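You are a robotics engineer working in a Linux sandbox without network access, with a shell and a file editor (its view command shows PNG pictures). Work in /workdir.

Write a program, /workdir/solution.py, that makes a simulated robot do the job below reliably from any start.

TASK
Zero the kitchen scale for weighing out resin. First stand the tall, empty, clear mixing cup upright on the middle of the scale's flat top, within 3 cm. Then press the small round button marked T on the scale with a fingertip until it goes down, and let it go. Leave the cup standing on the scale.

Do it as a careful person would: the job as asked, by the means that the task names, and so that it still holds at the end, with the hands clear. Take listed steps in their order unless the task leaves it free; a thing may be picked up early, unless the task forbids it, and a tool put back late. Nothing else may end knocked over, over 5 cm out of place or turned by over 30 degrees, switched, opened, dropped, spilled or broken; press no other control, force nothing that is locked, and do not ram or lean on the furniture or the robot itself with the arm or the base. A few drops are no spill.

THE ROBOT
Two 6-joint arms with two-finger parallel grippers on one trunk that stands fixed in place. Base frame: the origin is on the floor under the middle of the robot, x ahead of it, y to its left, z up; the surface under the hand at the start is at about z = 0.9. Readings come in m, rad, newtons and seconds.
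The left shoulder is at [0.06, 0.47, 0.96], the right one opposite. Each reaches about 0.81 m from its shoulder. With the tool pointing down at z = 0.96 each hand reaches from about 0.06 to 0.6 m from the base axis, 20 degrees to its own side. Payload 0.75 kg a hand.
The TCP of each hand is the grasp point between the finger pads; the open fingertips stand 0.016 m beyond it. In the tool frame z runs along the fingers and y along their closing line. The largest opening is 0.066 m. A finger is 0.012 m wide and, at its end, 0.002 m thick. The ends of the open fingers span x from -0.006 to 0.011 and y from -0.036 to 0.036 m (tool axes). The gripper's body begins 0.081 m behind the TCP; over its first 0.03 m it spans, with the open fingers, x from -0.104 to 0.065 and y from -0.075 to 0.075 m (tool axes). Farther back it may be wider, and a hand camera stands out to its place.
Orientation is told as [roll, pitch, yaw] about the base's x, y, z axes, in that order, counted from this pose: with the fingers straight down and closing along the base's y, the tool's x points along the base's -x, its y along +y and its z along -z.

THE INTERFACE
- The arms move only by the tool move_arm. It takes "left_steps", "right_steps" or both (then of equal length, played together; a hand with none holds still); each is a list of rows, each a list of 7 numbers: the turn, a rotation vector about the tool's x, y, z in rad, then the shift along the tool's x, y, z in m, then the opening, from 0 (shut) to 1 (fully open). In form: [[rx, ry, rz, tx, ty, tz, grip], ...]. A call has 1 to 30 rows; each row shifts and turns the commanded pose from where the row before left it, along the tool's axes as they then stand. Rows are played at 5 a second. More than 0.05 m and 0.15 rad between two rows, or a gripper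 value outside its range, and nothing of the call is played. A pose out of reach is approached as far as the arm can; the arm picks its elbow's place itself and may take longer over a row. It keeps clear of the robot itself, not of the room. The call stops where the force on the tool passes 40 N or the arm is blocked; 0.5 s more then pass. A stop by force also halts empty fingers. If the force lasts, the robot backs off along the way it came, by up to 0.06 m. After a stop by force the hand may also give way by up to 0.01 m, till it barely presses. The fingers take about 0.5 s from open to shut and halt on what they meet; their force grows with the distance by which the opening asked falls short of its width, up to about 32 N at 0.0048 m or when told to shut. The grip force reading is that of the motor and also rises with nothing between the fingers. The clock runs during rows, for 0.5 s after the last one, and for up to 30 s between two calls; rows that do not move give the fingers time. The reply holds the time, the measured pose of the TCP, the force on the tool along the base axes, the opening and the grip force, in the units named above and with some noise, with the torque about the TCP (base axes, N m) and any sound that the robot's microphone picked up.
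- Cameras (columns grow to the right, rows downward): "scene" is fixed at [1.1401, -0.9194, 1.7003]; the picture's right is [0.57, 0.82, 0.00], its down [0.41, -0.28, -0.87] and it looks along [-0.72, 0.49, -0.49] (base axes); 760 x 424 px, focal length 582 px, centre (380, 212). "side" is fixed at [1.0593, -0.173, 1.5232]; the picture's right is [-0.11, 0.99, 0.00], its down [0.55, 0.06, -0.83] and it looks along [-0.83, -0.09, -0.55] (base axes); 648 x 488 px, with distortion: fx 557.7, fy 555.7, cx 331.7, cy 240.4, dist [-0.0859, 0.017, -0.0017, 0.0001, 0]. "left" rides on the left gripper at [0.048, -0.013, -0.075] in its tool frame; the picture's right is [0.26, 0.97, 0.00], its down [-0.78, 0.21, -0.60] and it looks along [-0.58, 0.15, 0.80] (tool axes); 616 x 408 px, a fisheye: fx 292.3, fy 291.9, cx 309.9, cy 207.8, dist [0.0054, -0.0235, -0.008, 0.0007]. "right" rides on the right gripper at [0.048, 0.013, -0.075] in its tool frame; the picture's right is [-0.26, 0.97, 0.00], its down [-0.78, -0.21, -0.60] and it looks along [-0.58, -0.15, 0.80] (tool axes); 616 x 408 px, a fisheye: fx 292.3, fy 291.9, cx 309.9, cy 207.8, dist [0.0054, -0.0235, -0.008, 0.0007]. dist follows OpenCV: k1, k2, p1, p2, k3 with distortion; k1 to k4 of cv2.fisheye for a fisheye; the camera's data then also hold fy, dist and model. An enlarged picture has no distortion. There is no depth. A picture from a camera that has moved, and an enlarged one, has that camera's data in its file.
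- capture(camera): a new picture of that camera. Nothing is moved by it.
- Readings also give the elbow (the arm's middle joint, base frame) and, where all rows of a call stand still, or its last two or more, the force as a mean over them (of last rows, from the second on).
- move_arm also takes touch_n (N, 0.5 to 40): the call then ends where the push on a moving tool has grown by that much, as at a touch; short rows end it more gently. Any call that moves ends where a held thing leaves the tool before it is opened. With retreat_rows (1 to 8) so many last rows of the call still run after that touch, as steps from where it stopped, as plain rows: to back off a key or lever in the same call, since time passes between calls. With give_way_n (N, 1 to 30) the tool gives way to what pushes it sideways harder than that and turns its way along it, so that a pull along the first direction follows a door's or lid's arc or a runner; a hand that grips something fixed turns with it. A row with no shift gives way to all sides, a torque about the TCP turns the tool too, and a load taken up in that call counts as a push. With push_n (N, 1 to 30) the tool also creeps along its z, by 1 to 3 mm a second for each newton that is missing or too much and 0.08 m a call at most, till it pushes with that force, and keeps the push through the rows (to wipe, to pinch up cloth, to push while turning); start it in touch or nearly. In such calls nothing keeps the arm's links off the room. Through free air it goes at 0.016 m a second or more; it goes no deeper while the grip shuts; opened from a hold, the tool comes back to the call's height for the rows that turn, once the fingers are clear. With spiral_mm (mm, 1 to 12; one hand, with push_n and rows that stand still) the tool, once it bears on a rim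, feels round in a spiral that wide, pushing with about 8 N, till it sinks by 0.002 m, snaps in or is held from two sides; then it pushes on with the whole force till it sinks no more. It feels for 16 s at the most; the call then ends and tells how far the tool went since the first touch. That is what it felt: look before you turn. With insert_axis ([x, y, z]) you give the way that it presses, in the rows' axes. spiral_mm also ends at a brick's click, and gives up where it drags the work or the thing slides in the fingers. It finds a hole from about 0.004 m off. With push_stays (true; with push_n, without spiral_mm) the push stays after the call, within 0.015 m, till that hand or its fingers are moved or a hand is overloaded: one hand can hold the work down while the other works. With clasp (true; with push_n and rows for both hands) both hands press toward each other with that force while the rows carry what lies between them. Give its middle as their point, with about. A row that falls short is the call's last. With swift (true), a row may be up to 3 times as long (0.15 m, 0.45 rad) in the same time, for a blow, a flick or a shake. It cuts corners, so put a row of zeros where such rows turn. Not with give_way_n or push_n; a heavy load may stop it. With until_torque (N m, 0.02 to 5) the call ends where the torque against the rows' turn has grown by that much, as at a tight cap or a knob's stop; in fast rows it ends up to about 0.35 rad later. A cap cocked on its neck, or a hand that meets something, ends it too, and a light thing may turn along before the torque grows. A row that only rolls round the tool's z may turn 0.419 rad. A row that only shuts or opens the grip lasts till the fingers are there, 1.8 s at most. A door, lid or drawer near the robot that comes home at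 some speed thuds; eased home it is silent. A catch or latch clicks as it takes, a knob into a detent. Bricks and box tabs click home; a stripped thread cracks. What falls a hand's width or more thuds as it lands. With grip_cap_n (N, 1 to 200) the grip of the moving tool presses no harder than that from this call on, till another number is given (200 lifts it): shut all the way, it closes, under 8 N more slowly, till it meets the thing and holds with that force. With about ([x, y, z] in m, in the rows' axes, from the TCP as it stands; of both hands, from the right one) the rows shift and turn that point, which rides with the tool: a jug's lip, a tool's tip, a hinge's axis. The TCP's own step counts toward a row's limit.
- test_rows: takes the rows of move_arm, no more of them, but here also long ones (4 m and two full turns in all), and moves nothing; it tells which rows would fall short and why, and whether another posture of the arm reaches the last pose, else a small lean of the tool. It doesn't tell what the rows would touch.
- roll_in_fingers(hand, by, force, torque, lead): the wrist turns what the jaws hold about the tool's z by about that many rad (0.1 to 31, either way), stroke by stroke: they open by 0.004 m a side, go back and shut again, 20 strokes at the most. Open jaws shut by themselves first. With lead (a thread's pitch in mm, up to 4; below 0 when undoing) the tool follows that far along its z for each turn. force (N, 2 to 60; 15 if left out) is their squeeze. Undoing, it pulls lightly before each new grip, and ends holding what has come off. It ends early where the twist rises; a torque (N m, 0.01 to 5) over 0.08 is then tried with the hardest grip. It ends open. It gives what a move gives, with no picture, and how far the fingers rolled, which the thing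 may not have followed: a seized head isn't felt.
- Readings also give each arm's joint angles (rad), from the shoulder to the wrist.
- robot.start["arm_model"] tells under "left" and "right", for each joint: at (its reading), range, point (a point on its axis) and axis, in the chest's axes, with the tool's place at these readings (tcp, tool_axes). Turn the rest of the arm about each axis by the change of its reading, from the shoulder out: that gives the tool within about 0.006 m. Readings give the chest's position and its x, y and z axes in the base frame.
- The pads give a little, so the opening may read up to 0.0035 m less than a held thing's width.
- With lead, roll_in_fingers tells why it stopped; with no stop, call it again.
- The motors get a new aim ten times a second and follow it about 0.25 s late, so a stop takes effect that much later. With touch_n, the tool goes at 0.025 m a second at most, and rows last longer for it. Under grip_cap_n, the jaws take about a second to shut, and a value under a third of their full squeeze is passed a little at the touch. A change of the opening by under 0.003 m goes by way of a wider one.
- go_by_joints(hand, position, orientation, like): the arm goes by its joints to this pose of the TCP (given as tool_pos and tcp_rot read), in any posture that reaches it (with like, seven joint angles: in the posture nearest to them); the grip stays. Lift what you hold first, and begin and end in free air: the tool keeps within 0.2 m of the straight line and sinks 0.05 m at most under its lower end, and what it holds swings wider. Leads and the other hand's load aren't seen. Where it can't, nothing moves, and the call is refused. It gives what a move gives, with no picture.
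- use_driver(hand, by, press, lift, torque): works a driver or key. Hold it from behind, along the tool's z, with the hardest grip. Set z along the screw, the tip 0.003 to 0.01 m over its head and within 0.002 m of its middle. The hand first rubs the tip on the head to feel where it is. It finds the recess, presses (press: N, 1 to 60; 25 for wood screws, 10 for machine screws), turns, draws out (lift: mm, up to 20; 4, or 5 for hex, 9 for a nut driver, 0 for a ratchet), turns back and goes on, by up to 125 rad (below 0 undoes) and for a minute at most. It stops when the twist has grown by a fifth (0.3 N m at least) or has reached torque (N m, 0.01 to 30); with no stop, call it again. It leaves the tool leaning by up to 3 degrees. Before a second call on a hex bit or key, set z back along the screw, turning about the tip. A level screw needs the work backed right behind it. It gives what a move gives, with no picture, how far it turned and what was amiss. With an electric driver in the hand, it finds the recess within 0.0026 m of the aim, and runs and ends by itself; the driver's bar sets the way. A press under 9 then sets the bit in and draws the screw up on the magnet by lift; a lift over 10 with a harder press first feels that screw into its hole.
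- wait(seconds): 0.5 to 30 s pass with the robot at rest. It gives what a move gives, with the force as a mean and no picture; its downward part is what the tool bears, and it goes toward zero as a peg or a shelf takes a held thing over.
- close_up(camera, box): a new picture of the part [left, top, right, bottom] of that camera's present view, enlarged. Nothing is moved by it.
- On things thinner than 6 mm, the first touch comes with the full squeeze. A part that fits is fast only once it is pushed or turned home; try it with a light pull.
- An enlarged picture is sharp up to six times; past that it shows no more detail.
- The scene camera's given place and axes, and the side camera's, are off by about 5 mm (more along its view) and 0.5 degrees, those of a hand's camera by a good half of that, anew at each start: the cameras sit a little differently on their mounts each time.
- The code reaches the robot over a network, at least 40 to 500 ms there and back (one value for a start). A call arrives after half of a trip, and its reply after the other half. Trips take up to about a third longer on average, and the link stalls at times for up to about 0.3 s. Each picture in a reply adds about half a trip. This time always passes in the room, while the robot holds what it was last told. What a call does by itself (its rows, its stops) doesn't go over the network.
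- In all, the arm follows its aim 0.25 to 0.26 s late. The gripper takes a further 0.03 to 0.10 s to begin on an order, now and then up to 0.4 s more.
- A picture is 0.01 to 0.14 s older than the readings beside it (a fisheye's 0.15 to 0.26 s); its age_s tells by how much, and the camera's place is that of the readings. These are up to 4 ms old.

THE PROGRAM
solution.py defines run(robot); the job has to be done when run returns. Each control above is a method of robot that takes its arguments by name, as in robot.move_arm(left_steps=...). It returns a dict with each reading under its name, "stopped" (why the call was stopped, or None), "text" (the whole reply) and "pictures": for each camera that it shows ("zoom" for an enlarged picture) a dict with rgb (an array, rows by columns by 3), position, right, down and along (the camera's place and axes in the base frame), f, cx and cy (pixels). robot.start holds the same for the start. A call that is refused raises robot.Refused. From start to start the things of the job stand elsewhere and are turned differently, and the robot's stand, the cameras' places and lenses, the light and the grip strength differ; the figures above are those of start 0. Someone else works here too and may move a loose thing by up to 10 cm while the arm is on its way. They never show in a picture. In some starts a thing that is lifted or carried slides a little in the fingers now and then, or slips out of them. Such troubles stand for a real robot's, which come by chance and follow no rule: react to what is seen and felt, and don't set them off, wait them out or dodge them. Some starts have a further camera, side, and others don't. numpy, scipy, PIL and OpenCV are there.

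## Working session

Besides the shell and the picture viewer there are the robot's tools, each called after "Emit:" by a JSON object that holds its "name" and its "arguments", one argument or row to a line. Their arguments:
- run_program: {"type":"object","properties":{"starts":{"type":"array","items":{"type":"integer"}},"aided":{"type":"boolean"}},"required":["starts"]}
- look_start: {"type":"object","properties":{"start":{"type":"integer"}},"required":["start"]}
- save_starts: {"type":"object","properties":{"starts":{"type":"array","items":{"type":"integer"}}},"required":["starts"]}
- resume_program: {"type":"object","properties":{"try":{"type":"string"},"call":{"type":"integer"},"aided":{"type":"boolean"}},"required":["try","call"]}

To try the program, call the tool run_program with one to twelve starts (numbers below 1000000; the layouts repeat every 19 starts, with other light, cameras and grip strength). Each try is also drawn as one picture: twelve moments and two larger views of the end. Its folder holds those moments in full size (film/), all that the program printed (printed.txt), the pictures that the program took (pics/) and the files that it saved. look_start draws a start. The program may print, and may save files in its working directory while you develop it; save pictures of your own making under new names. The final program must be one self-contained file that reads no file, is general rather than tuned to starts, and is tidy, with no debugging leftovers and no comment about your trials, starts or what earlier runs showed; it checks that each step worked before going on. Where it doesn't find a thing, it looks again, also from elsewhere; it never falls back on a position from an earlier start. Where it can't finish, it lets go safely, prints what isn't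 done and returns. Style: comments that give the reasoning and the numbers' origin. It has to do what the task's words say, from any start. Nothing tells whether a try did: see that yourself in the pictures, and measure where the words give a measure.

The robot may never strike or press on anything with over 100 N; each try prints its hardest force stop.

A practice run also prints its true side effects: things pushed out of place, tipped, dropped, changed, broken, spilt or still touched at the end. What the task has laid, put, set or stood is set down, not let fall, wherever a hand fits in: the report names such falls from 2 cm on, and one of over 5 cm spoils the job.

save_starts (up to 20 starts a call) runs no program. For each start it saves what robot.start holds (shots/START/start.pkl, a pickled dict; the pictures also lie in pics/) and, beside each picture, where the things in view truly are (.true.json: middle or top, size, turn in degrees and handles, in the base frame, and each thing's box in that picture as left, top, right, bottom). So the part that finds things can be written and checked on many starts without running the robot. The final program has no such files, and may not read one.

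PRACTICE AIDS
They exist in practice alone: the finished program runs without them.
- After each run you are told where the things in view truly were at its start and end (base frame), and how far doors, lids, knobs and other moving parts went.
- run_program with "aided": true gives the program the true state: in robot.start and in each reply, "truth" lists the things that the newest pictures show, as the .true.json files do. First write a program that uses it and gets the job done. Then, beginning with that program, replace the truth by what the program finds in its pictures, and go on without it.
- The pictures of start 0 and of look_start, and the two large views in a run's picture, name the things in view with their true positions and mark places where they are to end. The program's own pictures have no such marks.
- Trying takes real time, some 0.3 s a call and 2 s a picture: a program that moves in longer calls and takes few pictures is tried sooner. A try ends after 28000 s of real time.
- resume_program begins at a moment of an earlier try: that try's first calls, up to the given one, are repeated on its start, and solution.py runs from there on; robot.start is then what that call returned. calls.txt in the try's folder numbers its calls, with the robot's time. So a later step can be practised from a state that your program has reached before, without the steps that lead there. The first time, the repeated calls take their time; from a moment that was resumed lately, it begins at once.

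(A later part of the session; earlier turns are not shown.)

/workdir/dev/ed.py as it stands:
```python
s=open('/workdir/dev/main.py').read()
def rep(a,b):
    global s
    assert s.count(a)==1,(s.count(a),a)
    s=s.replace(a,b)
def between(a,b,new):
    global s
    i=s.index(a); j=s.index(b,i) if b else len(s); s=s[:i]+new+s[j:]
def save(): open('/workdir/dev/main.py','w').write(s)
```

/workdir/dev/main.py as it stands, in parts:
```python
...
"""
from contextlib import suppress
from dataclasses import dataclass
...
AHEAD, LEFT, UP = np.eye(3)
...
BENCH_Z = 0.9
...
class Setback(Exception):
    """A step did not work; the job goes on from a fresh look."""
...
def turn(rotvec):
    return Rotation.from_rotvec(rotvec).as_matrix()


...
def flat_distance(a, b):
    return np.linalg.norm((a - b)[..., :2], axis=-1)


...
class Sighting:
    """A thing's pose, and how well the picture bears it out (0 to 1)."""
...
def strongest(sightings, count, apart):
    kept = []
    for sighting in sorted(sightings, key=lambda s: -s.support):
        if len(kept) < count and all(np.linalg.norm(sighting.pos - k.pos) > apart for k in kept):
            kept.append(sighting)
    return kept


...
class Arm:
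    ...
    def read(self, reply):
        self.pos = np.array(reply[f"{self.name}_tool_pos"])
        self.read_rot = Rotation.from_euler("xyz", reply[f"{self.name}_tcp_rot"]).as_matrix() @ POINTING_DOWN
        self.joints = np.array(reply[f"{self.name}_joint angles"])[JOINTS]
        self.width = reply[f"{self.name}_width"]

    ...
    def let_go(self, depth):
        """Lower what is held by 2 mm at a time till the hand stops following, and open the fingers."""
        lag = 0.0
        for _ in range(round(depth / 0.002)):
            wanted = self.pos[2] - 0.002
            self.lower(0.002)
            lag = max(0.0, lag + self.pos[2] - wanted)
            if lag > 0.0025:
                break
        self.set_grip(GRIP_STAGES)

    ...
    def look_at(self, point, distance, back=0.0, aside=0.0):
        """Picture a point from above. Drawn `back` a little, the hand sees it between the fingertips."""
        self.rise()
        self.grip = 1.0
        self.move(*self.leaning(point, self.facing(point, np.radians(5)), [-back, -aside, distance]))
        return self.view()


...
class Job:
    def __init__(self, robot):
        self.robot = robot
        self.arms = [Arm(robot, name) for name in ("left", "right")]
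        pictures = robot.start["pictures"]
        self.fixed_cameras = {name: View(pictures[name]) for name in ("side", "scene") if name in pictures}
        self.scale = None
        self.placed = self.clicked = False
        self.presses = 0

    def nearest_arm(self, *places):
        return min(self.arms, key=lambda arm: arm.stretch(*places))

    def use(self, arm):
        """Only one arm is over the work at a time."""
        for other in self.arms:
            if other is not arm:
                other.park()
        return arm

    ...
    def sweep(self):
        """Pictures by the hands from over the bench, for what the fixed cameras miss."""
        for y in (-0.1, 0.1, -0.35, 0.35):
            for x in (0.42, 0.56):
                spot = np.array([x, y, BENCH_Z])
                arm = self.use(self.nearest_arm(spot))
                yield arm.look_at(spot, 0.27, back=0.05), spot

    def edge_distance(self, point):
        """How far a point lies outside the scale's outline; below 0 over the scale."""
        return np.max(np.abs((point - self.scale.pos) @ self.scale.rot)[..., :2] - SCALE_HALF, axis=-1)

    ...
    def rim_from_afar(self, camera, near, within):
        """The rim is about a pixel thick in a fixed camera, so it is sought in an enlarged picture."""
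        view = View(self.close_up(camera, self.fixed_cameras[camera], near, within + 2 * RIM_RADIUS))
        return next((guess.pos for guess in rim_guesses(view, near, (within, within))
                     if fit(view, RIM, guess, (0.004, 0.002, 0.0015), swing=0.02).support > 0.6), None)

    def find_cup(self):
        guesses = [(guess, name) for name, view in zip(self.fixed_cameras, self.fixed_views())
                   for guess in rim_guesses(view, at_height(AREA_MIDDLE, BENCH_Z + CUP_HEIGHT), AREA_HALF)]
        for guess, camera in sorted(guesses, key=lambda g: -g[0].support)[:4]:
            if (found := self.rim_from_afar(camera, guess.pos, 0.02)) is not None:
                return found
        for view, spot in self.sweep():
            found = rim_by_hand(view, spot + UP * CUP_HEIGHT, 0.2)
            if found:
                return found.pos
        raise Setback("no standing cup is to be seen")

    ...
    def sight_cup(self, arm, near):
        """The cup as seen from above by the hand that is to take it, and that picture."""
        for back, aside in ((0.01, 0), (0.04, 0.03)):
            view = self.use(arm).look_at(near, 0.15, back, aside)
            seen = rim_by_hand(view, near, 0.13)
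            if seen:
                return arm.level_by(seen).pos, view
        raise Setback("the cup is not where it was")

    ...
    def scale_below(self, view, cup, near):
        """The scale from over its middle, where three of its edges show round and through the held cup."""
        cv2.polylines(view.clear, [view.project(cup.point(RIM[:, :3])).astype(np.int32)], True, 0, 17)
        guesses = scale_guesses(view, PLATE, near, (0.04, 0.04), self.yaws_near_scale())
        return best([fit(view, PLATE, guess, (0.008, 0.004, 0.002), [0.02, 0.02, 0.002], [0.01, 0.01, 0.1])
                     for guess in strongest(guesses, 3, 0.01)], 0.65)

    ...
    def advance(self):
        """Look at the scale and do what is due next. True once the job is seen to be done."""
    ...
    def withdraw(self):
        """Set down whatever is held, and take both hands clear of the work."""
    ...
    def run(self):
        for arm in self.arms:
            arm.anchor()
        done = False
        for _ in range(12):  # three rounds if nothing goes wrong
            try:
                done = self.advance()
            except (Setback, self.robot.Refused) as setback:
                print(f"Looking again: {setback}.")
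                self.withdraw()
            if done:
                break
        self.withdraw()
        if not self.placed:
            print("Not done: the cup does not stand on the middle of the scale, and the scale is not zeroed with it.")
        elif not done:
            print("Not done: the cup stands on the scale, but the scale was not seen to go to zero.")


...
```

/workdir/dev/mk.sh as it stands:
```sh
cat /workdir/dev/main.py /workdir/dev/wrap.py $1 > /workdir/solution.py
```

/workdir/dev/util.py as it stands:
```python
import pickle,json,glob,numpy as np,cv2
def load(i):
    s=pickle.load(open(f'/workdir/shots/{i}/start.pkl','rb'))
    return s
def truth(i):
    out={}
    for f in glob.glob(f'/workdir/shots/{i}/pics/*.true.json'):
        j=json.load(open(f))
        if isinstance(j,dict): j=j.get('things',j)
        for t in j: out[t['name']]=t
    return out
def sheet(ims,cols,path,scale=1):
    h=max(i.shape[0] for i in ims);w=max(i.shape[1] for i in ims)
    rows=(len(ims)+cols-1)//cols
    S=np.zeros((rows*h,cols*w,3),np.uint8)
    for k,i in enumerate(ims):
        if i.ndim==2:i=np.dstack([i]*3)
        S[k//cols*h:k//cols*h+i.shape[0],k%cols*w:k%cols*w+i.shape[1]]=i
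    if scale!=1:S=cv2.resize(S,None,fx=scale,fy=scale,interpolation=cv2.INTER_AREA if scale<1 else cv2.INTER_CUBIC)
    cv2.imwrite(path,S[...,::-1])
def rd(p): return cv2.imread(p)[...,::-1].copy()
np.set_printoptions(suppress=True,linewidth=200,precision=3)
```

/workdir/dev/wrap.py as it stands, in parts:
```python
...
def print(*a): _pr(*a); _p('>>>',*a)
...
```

View /workdir/dev/a.png

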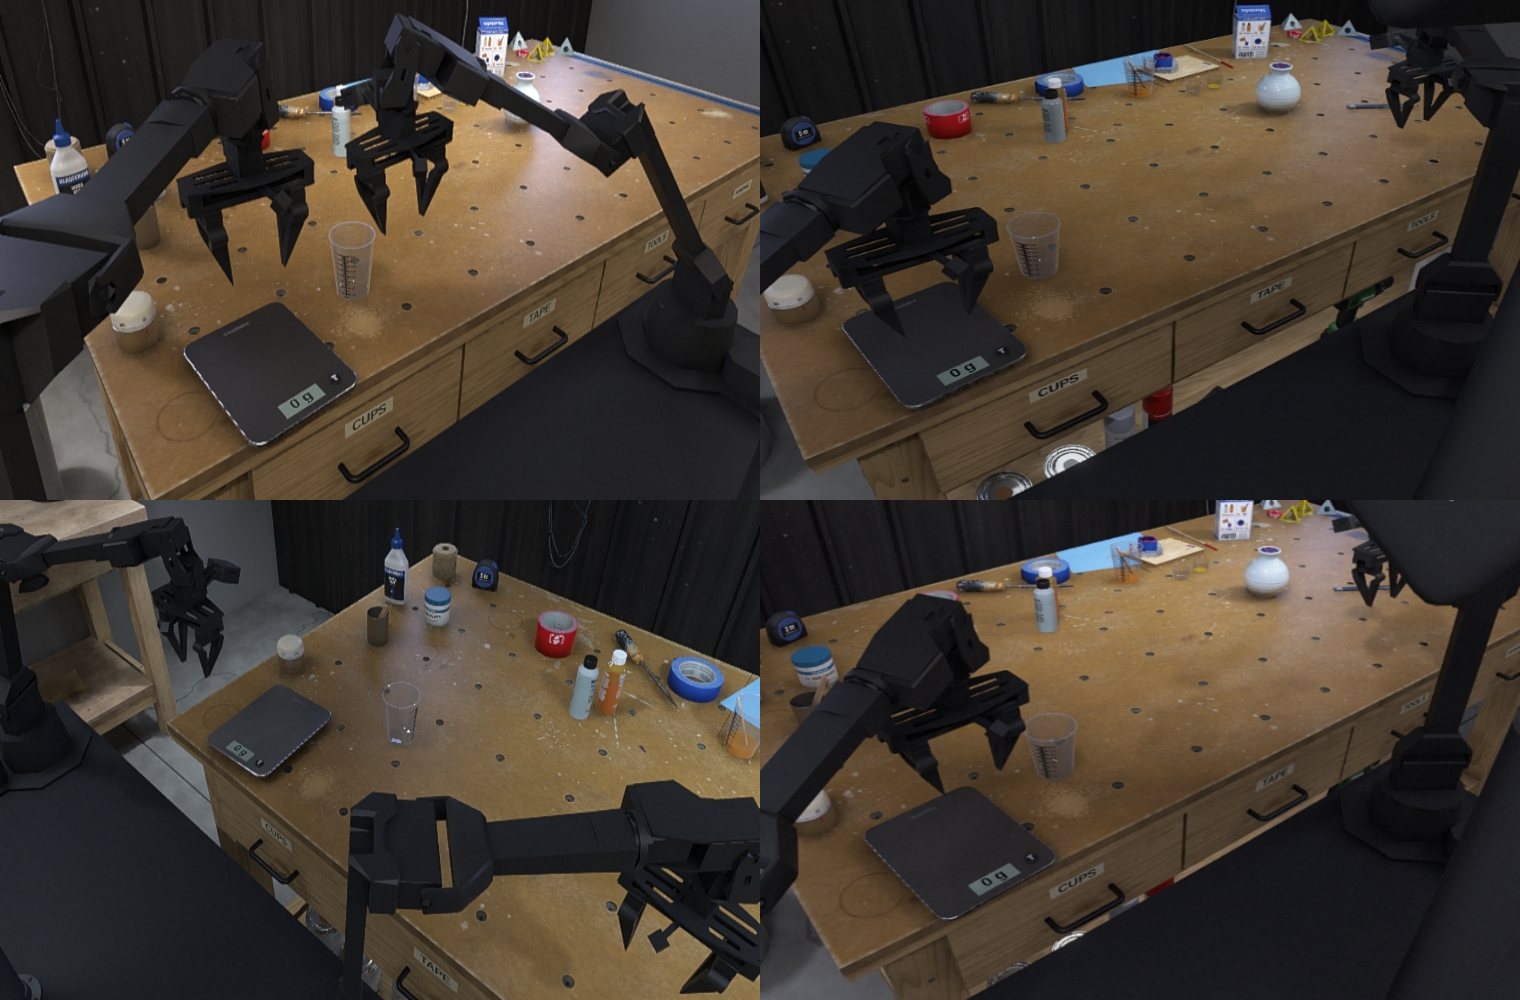

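```bash
cd /workdir/dev && python show.py 016_start110 | sed -n 12,60p | cut -c1-150; cat > ed8.py <<'EOF'
from ed import *
rep('''        self.scale = None
        self.placed = self.clicked = False
''','''        self.scale = None
        self.empty_places = []  # where a hand looked for the cup in vain
        self.placed = self.clicked = False
''')
rep('''            if (found := self.rim_from_afar(camera, guess.pos, 0.02)) is not None:
                return found
''','''            found = self.rim_from_afar(camera, guess.pos, 0.02)
            if found is not None and all(flat_distance(found, place) > 0.01 for place in self.empty_places):
                return found
''')
rep('''        raise Setback("the cup is not where it was")''','''        self.empty_places.append(near)
        raise Setback("the cup is not where it was")''')
save()
EOF
python ed8.py
cat > nocam.py <<'EOF'

_init=Job.__init__
def _i(self,robot):
    _init(self,robot); self.fixed_cameras={}
Job.__init__=_i
EOF
sh mk.sh nocam.py
```

```text
>>> Looking again: the cup is no longer under the hand.
18 29.3 r [ 570.7 -155.4 1080.6] Fz -8.7 w 0.0329 0.1 | rise err [ 1.7 -0.8 2.8] lean 37 el 1.02
19 33.5 r [ 277.5 -470.2 1132.8] Fz 7.1 w 0.0659 0.0 | park err [-2.5 -0.3 0.8] lean 0 el 1.76
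20 36.9 l [ 366.3 163.3 1153. ] Fz -16.9 w 0.0659 0.1 | look_at err [ 0.1 0.4 -1.6] lean 11 el 0.97
  fit 21 PANEL 0.98 g 0.61 [454.6 105.7 925.2] [ 1.6 -1.2] -0.4
  fit 21 WHOLE_SCALE 0.94 g 0.91 [454.9 103.7 920.8] [-0.7 -0.1] -1.2
  fit 21 RIM 0.29 g 0.24 [479. 27.8 993.2] [ 1.7 -11.5] 0.3
  fit 24 RIM 0.56 g 0.47 [ 555.3 -45.1 1011.5] [-0.9 0.4] -0.0
  fit 25 RIM 0.12 g 0.16 [ 581.6 -240.2 999.5] [ 1.3 -0.1] 0.0
  fit 26 RIM 0.1 g 0.22 [609.9 -8.9 992.9] [-0. -0.2] -0.0
  fit 27 RIM 0.16 g 0.32 [691. 183.8 993.4] [0.1 0. ] 0.0
28 45.5 l [ 278.2 469.8 1132.8] Fz 7.4 w 0.0659 0.0 | park err [-1.8 -0.3 0.8] lean 0 el 1.74
29 48.9 r [ 355.8 -165.1 1158.6] Fz -13.5 w 0.0659 0.1 | look_at err [-0.3 0.6 -0.3] lean 9 el 1.00
  fit 30 RIM 0.85 g 0.55 [519.2 -37.4 996.1] [-1.6 -0.3] 0.0
31 52.4 r [ 459.5 -92.6 1121.6] Fz -9.0 w 0.0659 0.0 | look_at err [-0.4 0.7 1.3] lean 29 el 0.96
  fit 32 RIM 0.83 g 0.67 [523. -35.3 996.3] [-1.2 -0.1] 0.0
35 56.4 r [ 518.2 -85.3 1043.4] Fz 7.7 w 0.0329 0.0 | pinch err [-0.4 -0.9 -1.5] lean 39 el 1.20
  fit 36 RIM 0.88 g 0.55 [527.8 -33.1 995.7] [0.4 1.8] 0.1
  fit 37 RIM 0.88 g 0.88 [527.9 -33. 995.6] [0.5 1.7] 0.1
38 60.0 r [552.8 -57.8 998.4] Fz -4.5 w 0.0329 0.0 | pinch err [-0.4 0.9 3.5] lean 39 el 1.02
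  fit 39 RIM 0.75 g 0.88 [530.4 -31.2 993.6] [ 0.5 -0.1] -0.1
40 62.2 r [555.9 -55.9 995.3] Fz 0.6 w 0.0329 0.0 | pinch err [1.5 0.5 2.1] lean 39 el 1.00
41 65.6 r [556.4 -54.8 996.2] Fz 0.8 w 0.0033 29.7
  fit 42 RIM 0.64 g 0.75 [533.7 -31.6 993. ] [0.4 0.8] 1.2
43 68.2 r [ 555.9 -56.7 1033.1] Fz -2.9 w 0.003 29.7 | bring err [-0.9 -1.8 2.3] lean 41 el 0.92
  fit 44 RIM 0.69 g 0.0 [ 533. -33.5 1028.5] [-0.6 -1.9] 1.7
45 71.5 r [ 395.8 -69.1 1032.8] Fz 2.3 w 0.003 30.4 | bring err [-1.5 -0.6 1.9] lean 40 el 1.61
  fit 46 RIM 0.75 g 0.0 [ 368.7 -50.8 1028.7] [-0.6 -0.5] 12.8
49 75.5 r [ 397.6 -68. 1010.8] Fz 6.5 w 0.003 29.5 | bring err [ 0.2 0.3 -1.9] lean 40 el 1.65
  fit 50 RIM 0.78 g 0.0 [ 370.9 -49.8 1006.8] [-0.4 -0.4] 13.4
51 77.8 r [ 398.1 -68.1 1000.8] Fz 5.4 w 0.003 29.9 | lower err [-0.2 -0.1 0.1] lean 39 el 1.67
52 79.3 r [398.4 -67.8 999.1] Fz 6.7 w 0.003 30.1 | lower err [0.3 0.3 0.3] lean 40 el 1.68
53 80.7 r [398.4 -67.9 997.2] Fz 7.0 w 0.003 29.8 | lower err [ 0. -0.1 0.1] lean 40 el 1.68
54 82.1 r [399.4 -68.1 996.9] Fz 4.6 w 0.003 30.0 | lower err [ 1. -0.2 1.7] lean 40 el 1.68
55 83.5 r [399.7 -68.2 996.7] Fz 10.0 w 0.003 30.5 | lower err [ 0.3 -0.1 1.8] lean 40 el 1.68
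56 86.2 r [399.4 -68.8 993.1] Fz 4.1 w 0.0337 0.1
57 88.8 r [ 399.1 -69.6 1083.3] Fz -8.9 w 0.0337 0.0 | rise err [-0.3 -0.8 5.8] lean 40 el 1.47
58 93.1 r [ 279.5 -469.8 1133. ] Fz -7.3 w 0.0659 0.0 | park err [-0.5 0.1 1. ] lean 0 el 1.74
59 97.6 l [ 328.4 16.7 1122.9] Fz -13.8 w 0.0659 0.0 | look_at err [-2.2 0.6 0.1] lean 27 el 0.99
  fit 60 RIM 1.0 g 0.88 [367.9 -35.4 999.3] [-0.9 -2.1] 0.0
61 100.7 l [ 382.4 3.2 1042.8] Fz 6.4 w 0.0329 0.1 | pinch err [-0.2 1.1 -0.9] lean 25 el 1.06
  fit 62 RIM 0.82 g 0.63 [368.2 -31.9 997.1] [0.3 0.3] -0.0
  fit 63 RIM 0.82 g 0.82 [368.2 -32. 997.1] [0.2 0.3] -0.0
64 104.1 l [399.4 -16.9 997. ] Fz -5.2 w 0.0329 0.0 | pinch err [ 0.3 -1.4 1.3] lean 25 el 1.02
  fit 65 RIM 0.69 g 0.82 [370.5 -31.6 996.7] [1. 0.3] -4.1
66 106.2 l [401.1 -14.2 988. ] Fz 2.1 w 0.0329 0.0 | pinch err [-0.1 0.7 -7.3] lean 25 el 1.05
67 109.5 l [399.7 -14. 988.9] Fz 4.0 w 0.0037 29.7
  fit 68 RIM 0.68 g 0.69 [370.1 -27.7 996.5] [0.4 0.1] -5.2
69 112.1 l [ 400.5 -14.3 1028.7] Fz -9.2 w 0.0033 29.8 | bring err [ 1.1 -0.1 5.8] lean 25 el 0.91
```

Emit:
{"name": "run_program", "arguments": {
  "starts": [34,36,41,50],
  "aided": true
}}

```text
start 34: the program ran to its end; ended at 98 s after 55 calls; force stops 0; side effects: none; picture: runs/018_start34/film.png
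truly, at the start (base frame, m): mixing cup middle [0.585, -0.097, 0.947], turned -54.0 degrees; kitchen scale pan top [0.479, 0.111, 0.918], turned -86.0 degrees; kitchen scale tare button middle [0.379, 0.049, 0.919], slid to -0.0 (shut 0.0, open 0.002); kitchen scale middle [0.461, 0.11, 0.909], turned -86.0 degrees; tools drawer middle [0.513, -0.806, 0.746], slid to 0.0 (shut 0.0, open 0.33); dial middle [0.641, 0.24, 0.948], turned to 0.0 degrees (shut 0.0, open 355.0); kitchen timer middle [0.641, 0.24, 0.917], turned -75.0 degrees; cups drawer middle [0.514, -0.016, 0.746], slid to 0.0 (shut 0.0, open 0.33)
truly, at the end (base frame, m): mixing cup middle [0.461, 0.112, 0.965], turned -15.0 degrees; kitchen scale pan top [0.479, 0.111, 0.918], turned -86.0 degrees; kitchen scale tare button middle [0.379, 0.049, 0.919], slid to -0.0 (shut 0.0, open 0.002)
truly, parts that move: kitchen scale tare button slides from 0 (shut) to 2 (open) mm: -0 at the start, -0 to 2 on the way, -0 at the end; tools drawer slides from 0 (shut) to 330 (open) mm: 0 at the start, 0 to 0 on the way, 0 at the end; dial turns from 0 (shut) to 355 (open) degrees: 0 at the start, 0 to 0 on the way, 0 at the end; cups drawer slides from 0 (shut) to 330 (open) mm: 0 at the start, 0 to 0 on the way, 0 at the end; tape drawer slides from 0 (shut) to 330 (open) mm: 0 at the start, 0 to 0 on the way, 0 at the end
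Done: the cup stands 3 mm from the scale's middle, and the display reads 0 g.

start 36: the program ran to its end; ended at 594 s after 243 calls; force stops 0; side effects: none; picture: runs/018_start36/film.png
truly, at the start (base frame, m): mixing cup middle [0.44, -0.04, 0.947], turned -90.0 degrees; kitchen scale pan top [0.378, 0.161, 0.918], turned -86.0 degrees; kitchen scale tare button middle [0.278, 0.099, 0.919], slid to -0.0 (shut 0.0, open 0.002); kitchen scale middle [0.36, 0.16, 0.909], turned -86.0 degrees; dial middle [0.54, 0.29, 0.948], turned to 0.0 degrees (shut 0.0, open 355.0); kitchen timer middle [0.54, 0.29, 0.917], turned -75.0 degrees; cups drawer middle [0.464, 0.034, 0.746], slid to 0.0 (shut 0.0, open 0.33)
truly, at the end (base frame, m): mixing cup middle [0.44, -0.04, 0.947], turned -90.0 degrees; kitchen scale pan top [0.378, 0.161, 0.918], turned -86.0 degrees; kitchen scale tare button middle [0.278, 0.099, 0.919], slid to -0.0 (shut 0.0, open 0.002); dial middle [0.54, 0.29, 0.948], turned to 0.0 degrees (shut 0.0, open 355.0); kitchen timer middle [0.54, 0.29, 0.917], turned -75.0 degrees; kitchen scale middle [0.36, 0.16, 0.909], turned -86.0 degrees; tape drawer middle [0.464, -0.361, 0.746], slid to 0.0 (shut 0.0, open 0.33)
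truly, parts that move: kitchen scale tare button slides from 0 (shut) to 2 (open) mm: -0 at the start, -0 to -0 on the way, -0 at the end; dial turns from 0 (shut) to 355 (open) degrees: 0 at the start, 0 to 0 on the way, 0 at the end; cups drawer slides from 0 (shut) to 330 (open) mm: 0 at the start, 0 to 0 on the way, 0 at the end; tape drawer slides from 0 (shut) to 330 (open) mm: 0 at the start, 0 to 0 on the way, 0 at the end
Looking again: the scale is not to be seen.
Looking again: the scale is not to be seen.
Looking again: the scale is not to be seen.
Looking again: the scale is not to be seen.
Looking again: the scale is not to be seen.
Looking again: the scale is not to be seen.
Looking again: the scale is not to be seen.
Looking again: the scale is not to be seen.
Looking again: the scale is not to be seen.
Looking again: the scale is not to be seen.
Looking again: the scale is not to be seen.
Looking again: the scale is not to be seen.
Not done: the cup does not stand on the middle of the scale, and the scale is not zeroed with it.

start 41: the program ran to its end; ended at 97 s after 51 calls; force stops 0; side effects: none; picture: runs/018_start41/film.png
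truly, at the start (base frame, m): mixing cup middle [0.559, -0.153, 0.947], turned 64.0 degrees; kitchen scale pan top [0.406, 0.061, 0.918], turned -86.0 degrees; kitchen scale tare button middle [0.306, -0.001, 0.919], slid to -0.0 (shut 0.0, open 0.002); kitchen scale middle [0.388, 0.06, 0.909], turned -86.0 degrees; dial middle [0.568, 0.19, 0.948], turned to 0.0 degrees (shut 0.0, open 355.0); kitchen timer middle [0.568, 0.19, 0.917], turned -75.0 degrees; cups drawer middle [0.464, -0.066, 0.746], slid to 0.0 (shut 0.0, open 0.33)
truly, at the end (base frame, m): mixing cup middle [0.383, 0.049, 0.965], turned 128.0 degrees; kitchen scale pan top [0.406, 0.061, 0.918], turned -86.0 degrees; kitchen scale tare button middle [0.306, -0.001, 0.919], slid to -0.0 (shut 0.0, open 0.002); tape drawer middle [0.464, -0.461, 0.746], slid to 0.0 (shut 0.0, open 0.33); dial middle [0.568, 0.19, 0.948], turned to 0.0 degrees (shut 0.0, open 355.0)
truly, parts that move: kitchen scale tare button slides from 0 (shut) to 2 (open) mm: -0 at the start, -0 to 2 on the way, -0 at the end; dial turns from 0 (shut) to 355 (open) degrees: 0 at the start, 0 to 0 on the way, 0 at the end; cups drawer slides from 0 (shut) to 330 (open) mm: 0 at the start, 0 to 0 on the way, 0 at the end; tape drawer slides from 0 (shut) to 330 (open) mm: 0 at the start, 0 to 0 on the way, 0 at the end
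Done: the cup stands 12 mm from the scale's middle, and the display reads 0 g.

start 50: the program ran to its end; ended at 143 s after 77 calls; force stops 0; side effects: none; picture: runs/018_start50/film.png
truly, at the start (base frame, m): mixing cup middle [0.55, -0.092, 0.947], turned 112.0 degrees; kitchen scale pan top [0.521, 0.111, 0.918], turned -86.0 degrees; kitchen scale tare button middle [0.421, 0.049, 0.919], slid to -0.0 (shut 0.0, open 0.002); kitchen scale middle [0.503, 0.11, 0.909], turned -86.0 degrees; tools drawer middle [0.463, -0.806, 0.746], slid to 0.0 (shut 0.0, open 0.33); putty plug middle [0.729, -0.845, 1.007], turned -90.0 degrees; cups drawer middle [0.464, -0.016, 0.746], slid to 0.0 (shut 0.0, open 0.33); vase middle [0.729, -0.845, 0.96], turned -90.0 degrees
truly, at the end (base frame, m): mixing cup middle [0.516, 0.115, 0.965], turned 122.0 degrees; kitchen scale pan top [0.521, 0.111, 0.918], turned -86.0 degrees; kitchen scale tare button middle [0.421, 0.049, 0.919], slid to -0.0 (shut 0.0, open 0.002); tape drawer middle [0.463, -0.411, 0.746], slid to 0.0 (shut 0.0, open 0.33)
truly, parts that move: kitchen scale tare button slides from 0 (shut) to 2 (open) mm: -0 at the start, -0 to 2 on the way, -0 at the end; tools drawer slides from 0 (shut) to 330 (open) mm: 0 at the start, 0 to 0 on the way, 0 at the end; cups drawer slides from 0 (shut) to 330 (open) mm: 0 at the start, 0 to 0 on the way, 0 at the end; tape drawer slides from 0 (shut) to 330 (open) mm: 0 at the start, 0 to 0 on the way, 0 at the end; dial turns from 0 (shut) to 355 (open) degrees: 0 at the start, 0 to 0 on the way, 0 at the end
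Done: the cup stands 13 mm from the scale's middle, and the display reads 0 g.
```

```bash
cd /workdir/dev && python show.py 018_start36 | head -24 | cut -c1-140; python show.py 018_start36 5 7 10 12 15 20
```

```text
3 4.3 l [ 278.8 470.4 1132.2] Fz 7.3 w 0.066 0.1 cup [0.44, -0.04, 0.947] 0 | park err [-1.3 0.2 0.2] lean 0 el 1.75
4 7.3 r [ 356.2 -165.4 1158.5] Fz 13.7 w 0.066 0.0 cup [0.44, -0.04, 0.947] 0 | look_at err [ 0.1 0.3 -0.4] lean 9 el 0.99
  fit 5 PANEL 0.55 g 0.27 [403.6 50.6 901.1] [3. 2.3] 150.9
6 11.5 r [ 451.1 -180.6 1139.1] Fz -11.5 w 0.066 0.1 cup [0.44, -0.04, 0.947] 0 | look_at err [-0.2 -0.2 0.1] lean 19 el 0.98
  fit 7 PANEL 0.73 g 0.27 [ 419.2 -195.7 897.6] [0.3 1.4] 115.1
  fit 7 WHOLE_SCALE 0.34 g 0.71 [ 420.4 -196.7 890.9] [-0.8 0.1] 115.5
8 17.1 r [ 279.3 -469.1 1132.1] Fz 8.9 w 0.066 0.0 cup [0.44, -0.04, 0.947] 0 | park err [-0.8 0.7 0.1] lean 0 el 1.75
9 20.3 l [ 356.6 164.8 1158. ] Fz -3.5 w 0.066 0.0 cup [0.44, -0.04, 0.947] 0 | look_at err [ 0.5 -0.9 -0.9] lean 9 el 0.99
  fit 10 PANEL 0.57 g 0.38 [393.1 157.2 877.7] [-1.7 5.4] -177.1
11 24.8 l [ 450.8 180.2 1138.4] Fz -10.9 w 0.066 0.1 cup [0.44, -0.04, 0.947] 0 | look_at err [-0.6 -0.2 -0.6] lean 19 el 0.98
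  fit 12 PANEL 0.6 g 0.27 [423.7 132.1 885.7] [1.8 1.9] 91.8
13 30.5 l [ 278.9 470. 1132.5] Fz 7.7 w 0.066 0.0 cup [0.44, -0.04, 0.947] 0 | park err [-1.2 -0.2 0.5] lean 0 el 1.75
14 32.5 r [ 350.6 -373. 1163.6] Fz -13.2 w 0.066 0.0 cup [0.44, -0.04, 0.947] 0 | look_at err [ 0.2 0.2 -1. ] lean 5 el 1.42
  fit 15 PANEL 0.68 g 0.24 [ 280.6 -331.5 892.9] [0.7 0.5] 100.3
  fit 15 WHOLE_SCALE 0.35 g 0.68 [ 284.4 -329. 885.4] [-1.9 -0.1] 97.9
16 36.3 r [ 471. -371.6 1158.4] Fz -16.2 w 0.066 0.0 cup [0.44, -0.04, 0.947] 0 | look_at err [ 0.1 -0.2 -0.5] lean 9 el 1.00
  fit 17 PANEL 0.52 g 0.24 [ 701.6 -503. 889. ] [-1.5 -2.4] -101.6
18 41.5 r [ 280.4 -470.4 1132.4] Fz 8.7 w 0.066 0.1 cup [0.44, -0.04, 0.947] 0 | park err [ 0.3 -0.6 0.4] lean 0 el 1.75
19 43.5 l [ 351.2 374.1 1164.5] Fz -13.5 w 0.066 0.1 cup [0.44, -0.04, 0.947] 0 | look_at err [ 0.8 0.9 -0.1] lean 5 el 1.42
  fit 20 PANEL 0.93 g 0.26 [314.1 183.1 897.3] [6.1 0.4] 19.9
  fit 20 WHOLE_SCALE 0.42 g 0.91 [312.6 175. 890.9] [ 6.4 -2.2] 19.7
21 47.6 l [ 471.3 371.2 1156.8] Fz -14.4 w 0.066 0.1 cup [0.44, -0.04, 0.947] 0 | look_at err [ 0.4 -0.2 -2.1] lean 9 el 1.01
  fit 22 PANEL 0.6 g 0.34 [675.4 402. 909.9] [-1.3 -0.1] -171.2
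>>> Looking again: the scale is not to be seen.
```

View /workdir/dev/a.png

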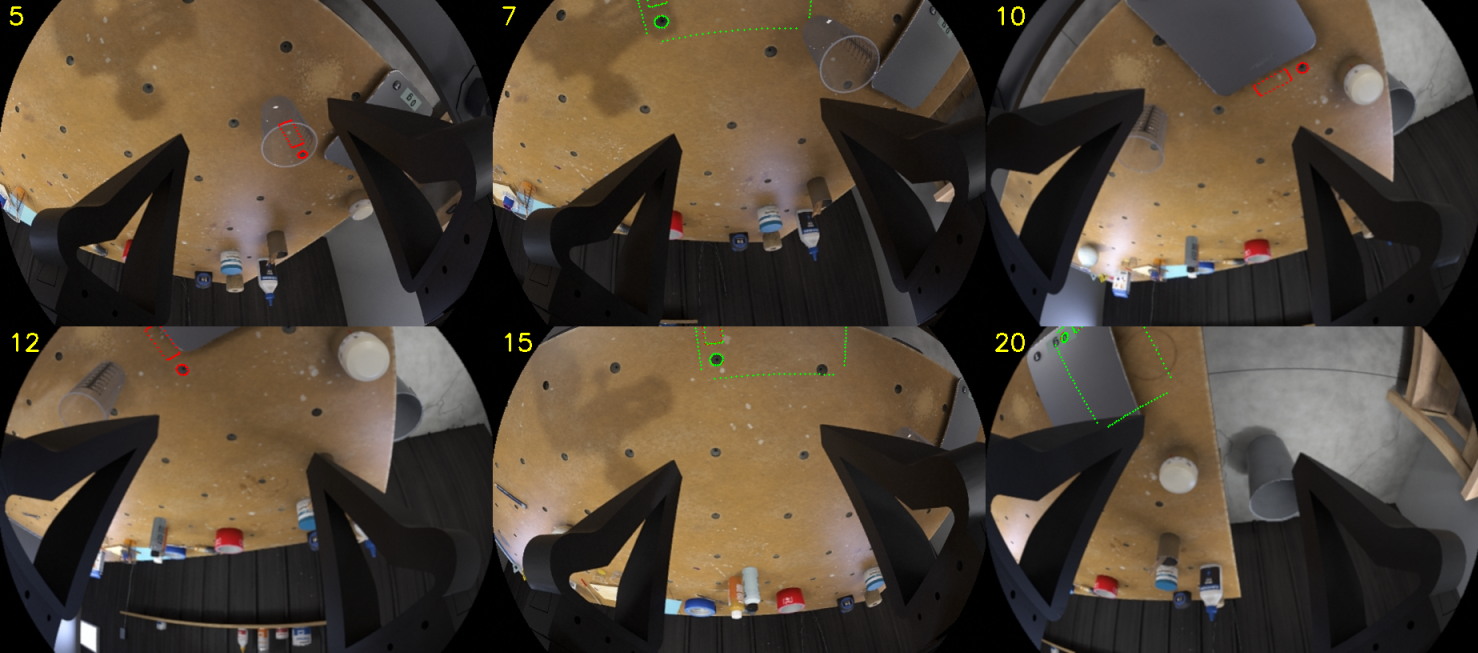

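```bash
cd /workdir/dev && cat > ed9.py <<'EOF'
from ed import *
between('''        """Pictures by the hands from over the bench''','''    def edge_distance''','''        """Pictures by the hands from over the bench, for what the fixed cameras miss; each time from other places."""
        shift = 0.04 * turn(UP * 2 * self.sweeps) @ LEFT
        self.sweeps += 1
        for y in (0.1, -0.1, -0.35, 0.35):
            for x in (0.33, 0.45, 0.57):
                spot = np.array([x, y, BENCH_Z]) + shift
                yield self.use(self.nearest_arm(spot)).look_at(spot, 0.27, back=0.05), spot

''')
rep('''        self.presses = 0

    def nearest''','''        self.presses = self.sweeps = 0

    def nearest''')
rep('''        done = False
        for _ in range(12):  # three rounds if nothing goes wrong
            try:
                done = self.advance()
            except (Setback, self.robot.Refused) as setback:
                print(f"Looking again: {setback}.")
                self.withdraw()
            if done:
                break
''','''        done, setbacks = False, Counter()
        for _ in range(12):  # three rounds if nothing goes wrong
            try:
                done = self.advance()
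            except (Setback, self.robot.Refused) as setback:
                print(f"Setback: {setback}.")
                setbacks[str(setback)] += 1
                self.withdraw()
            if done or 5 in setbacks.values():  # what comes up five times is no accident
                break
''')
rep('from contextlib import suppress','from collections import Counter\nfrom contextlib import suppress')
save()
EOF
python ed9.py; for s in 41 50; do python show.py 018_start$s | grep -B8 -A12 PLATE | tail -22 | cut -c1-150; echo; done
```

```text
  fit 20 RIM 0.68 g 0.83 [ 553.4 -149.6 994.3] [-0.1 0.3] 0.4
21 38.6 r [ 574.8 -178.2 991.8] Fz -3.7 w 0.0331 0.0 cup [0.559, -0.153, 0.947] 0 | pinch err [ 1.3 -0.2 -0.7] lean 33 el 1.27
22 41.7 r [ 575. -176.7 992.2] Fz 1.6 w 0.0034 33.0 cup [0.56, -0.154, 0.948] 1
  fit 23 RIM 0.6 g 0.68 [ 555. -150.2 994.1] [0.8 1.1] 0.8
24 43.8 r [ 573.7 -178. 1029.7] Fz -8.8 w 0.0027 32.7 cup [0.562, -0.154, 0.984] 5 | bring err [-1. -1.5 1.8] lean 34 el 1.19
  fit 25 RIM 0.6 g 0.0 [ 552.8 -152. 1030.7] [ 1.7 -4.6] -2.9
26 48.0 r [ 411.3 40.2 1026.3] Fz -8.6 w 0.0027 33.2 cup [0.385, 0.053, 0.981] 1 | bring err [-3.9 0.4 -1.1] lean 29 el 0.84
  fit 27 RIM 0.6 g 0.0 [ 381.7 56.2 1027.1] [-0.3 0.3] 23.7
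  fit 27 PLATE 0.81 g 0.3 [385.5 65.2 916.3] [-0.1 0.2] 4.9
28 49.9 r [ 415.9 48.9 1028. ] Fz -10.3 w 0.0027 32.6 cup [0.389, 0.062, 0.982] 1 | bring err [ 0.9 -1.2 -0.1] lean 29 el 0.75
  fit 29 RIM 0.6 g 0.0 [ 386. 64.6 1028.9] [-0.1 -0.2] 24.7
30 52.0 r [ 415.3 49.3 1017.5] Fz 6.5 w 0.0027 33.4 cup [0.389, 0.062, 0.972] 1 | lower err [-0.3 -0.3 1.6] lean 29 el 0.80
31 53.3 r [ 415.3 49. 1015. ] Fz 7.2 w 0.0027 33.2 cup [0.389, 0.062, 0.97] 1 | lower err [ 0. -0.3 -0.5] lean 29 el 0.81
32 54.5 r [ 415.6 49.4 1015.5] Fz 2.7 w 0.0027 33.2 cup [0.39, 0.062, 0.97] 1 | lower err [0.3 0.4 2.5] lean 30 el 0.81
33 61.0 r [ 416.2 48.9 1015.1] Fz 2.6 w 0.0334 0.1 cup [0.383, 0.049, 0.965] 0
34 63.3 r [ 414.4 46.5 1074.9] Fz 2.1 w 0.0334 0.1 cup [0.383, 0.049, 0.965] 0 | rise err [-0.2 -0.1 -2.6] lean 40 el 0.93
35 67.9 r [ 279.9 -472.1 1131.7] Fz -6.2 w 0.0661 0.1 cup [0.383, 0.049, 0.965] 0 | park err [-0.2 -2.1 -0.3] lean 1 el 1.76
36 71.4 l [ 310.3 116.6 1152.9] Fz -15.9 w 0.0661 0.1 cup [0.383, 0.049, 0.965] 0 | look_at err [ 1.6 -2.3 -1.7] lean 11 el 1.01
  fit 37 PANEL 1.0 g 0.82 [385.1 54.9 924.7] [ 1.5 -1.4] 1.9
  fit 37 WHOLE_SCALE 0.99 g 0.96 [385.2 53.7 919.8] [0. 0.1] 1.7
  fit 37 RIM 1.0 g 0.87 [ 375.4 46.3 1018.4] [-1. -1.6] 0.0

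46 89.5 l [548.6 -23.6 996.9] Fz -6.0 w 0.033 0.0 cup [0.529, -0.047, 0.947] 0 | pinch err [-1.1 -1.5 2.8] lean 49 el 0.91
  fit 47 RIM 0.6 g 0.72 [525.1 -49.4 991.1] [0.7 0. ] -0.2
48 93.3 l [548.3 -24.8 997.6] Fz 0.4 w 0.0042 33.3 cup [0.528, -0.044, 0.947] 0
  fit 49 RIM 0.56 g 0.6 [523.2 -45.1 991.8] [-0.4 -0.6] 9.6
50 95.7 l [ 547.3 -25.1 1029.1] Fz -8.3 w 0.0039 33.1 cup [0.53, -0.045, 0.976] 5 | bring err [-1.7 -0.3 -1.2] lean 49 el 0.79
  fit 51 RIM 0.58 g 0.0 [ 519.8 -41.1 1021.6] [ 0.9 -5.2] 24.9
52 98.9 l [ 537.4 134. 1030.3] Fz 2.8 w 0.0036 32.3 cup [0.52, 0.109, 0.98] 0 | bring err [0.8 0.4 1. ] lean 46 el 1.47
  fit 53 RIM 0.58 g 0.23 [ 516.5 107.2 1023.3] [0.1 0.8] 35.5
  fit 53 PLATE 0.65 g 0.2 [500.9 110.3 913.5] [0.3 0.3] 2.8
54 101.8 l [ 532. 139.2 1032. ] Fz 2.0 w 0.0036 33.0 cup [0.516, 0.114, 0.981] 1 | bring err [-0. -0.9 0.1] lean 47 el 1.51
  fit 55 RIM 0.58 g 0.0 [ 511.2 112.4 1024.9] [-0.2 -0.2] 36.3
56 104.0 l [ 532.4 141. 1019.8] Fz 7.3 w 0.0036 33.2 cup [0.517, 0.116, 0.969] 1 | lower err [-0.1 1.8 -0. ] lean 47 el 1.55
57 105.4 l [ 531.9 141.2 1017.4] Fz 7.5 w 0.0036 33.3 cup [0.516, 0.116, 0.967] 1 | lower err [-0.5 0.2 -0.4] lean 47 el 1.56
58 106.8 l [ 531.9 141. 1016.8] Fz 8.0 w 0.0036 32.8 cup [0.516, 0.116, 0.966] 1 | lower err [ 0. -0.2 1.4] lean 47 el 1.56
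59 108.1 l [ 532.2 140.8 1016.7] Fz 9.8 w 0.0036 32.6 cup [0.517, 0.115, 0.966] 2 | lower err [ 0.3 -0.2 1.9] lean 47 el 1.56
60 110.8 l [ 532. 140.9 1012.5] Fz 6.5 w 0.0333 0.2 cup [0.516, 0.115, 0.965] 0
61 113.2 l [ 531.5 140.8 1079.7] Fz -9.6 w 0.0333 0.0 cup [0.516, 0.115, 0.965] 0 | rise err [-0.5 -0.1 3.1] lean 47 el 1.40
62 115.8 l [ 405.6 170. 1145.8] Fz -15.4 w 0.066 0.2 cup [0.516, 0.115, 0.965] 0 | look_at err [-0.1 -0.9 -1.5] lean 15 el 1.03
  fit 63 PANEL 0.98 g 0.72 [508.2 122. 920.7] [ 3.6 -0.5] 6.1
  fit 63 WHOLE_SCALE 0.93 g 0.98 [508.4 120.6 917. ] [2.3 0.3] 5.8
  fit 63 RIM 1.0 g 0.85 [ 516.9 124.7 1014.1] [ 0.9 -1.2] -0.0
```

```bash
cd /workdir/dev && python - <<'EOF'
import glob,re,numpy as np
good=[];bad=[]
for d in sorted(glob.glob('/workdir/runs/01[4-8]_*')):
    by={}
    try: lines=open(d+'/dbg.txt').read().split('\n')
    except: continue
    for l in lines:
        w=l.replace('[',' ').replace(']',' ').split()
        if w[:1]==['fit'] and w[2]=='PLATE': by.setdefault(w[1],[]).append([float(w[3]),float(w[6]),float(w[7])])
    for k,v in by.items():
        v=np.array(v); b=v[v[:,0].argmax()]; good.append(b[0])
        bad+=[x[0] for x in v if np.hypot(*(x[1:]-b[1:]))>6]
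print(np.sort(good)); print(np.sort(bad)[::-1][:20])
EOF
```

```text
[0.65 0.69 0.71 0.73 0.75 0.79 0.79 0.79 0.81 0.81 0.81 0.83 0.83 0.83
 0.85 0.85 0.85 0.85 0.85 0.88 0.88 0.9  0.9  0.91 0.92 0.92 0.94 0.94
 0.98]
[0.85 0.6  0.6  0.58 0.56 0.56 0.54 0.54 0.54 0.54 0.52 0.52 0.52 0.5
 0.5  0.5  0.48 0.48 0.48 0.48]
```

```bash
cd /workdir/dev && cat > ed10.py <<'EOF'
from ed import *
rep('''            lag = max(0.0, lag + self.pos[2] - wanted)
            if lag > 0.0025:
''','''            lag = np.clip(lag + self.pos[2] - wanted, 0, lag + 0.002)
            if lag > 0.003:  # more than one step, which the joints' friction alone can swallow
''')
rep('''for guess in strongest(guesses, 3, 0.01)], 0.65)''','''for guess in strongest(guesses, 3, 0.01)], 0.62)''')
save()
EOF
python ed10.py
cat > fake.py <<'EOF'

_mc=Job.move_cup; _n=[0]
def _m(self,cup):
    if not _n[0]:
        _n[0]=1; a=np.random.default_rng(int(abs(cup[0])*1e7)).uniform(0,6.28); d=0.08*np.array([np.cos(a),np.sin(a),0])
        print('fake',(d*1000).round()); self.scale=Sighting(self.scale.pos+d,self.scale.rot)
    return _mc(self,cup)
Job.move_cup=_m
_init=Job.__init__
def _i(self,robot):
    _init(self,robot)
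    T={t['name']:t for t in robot.start['truth']}
    if abs(T['mixing cup']['centre'][0]-.44)<.002: self.fixed_cameras={}; _n[0]=1
Job.__init__=_i
EOF
sh mk.sh fake.py
```

```text
(no output)
```

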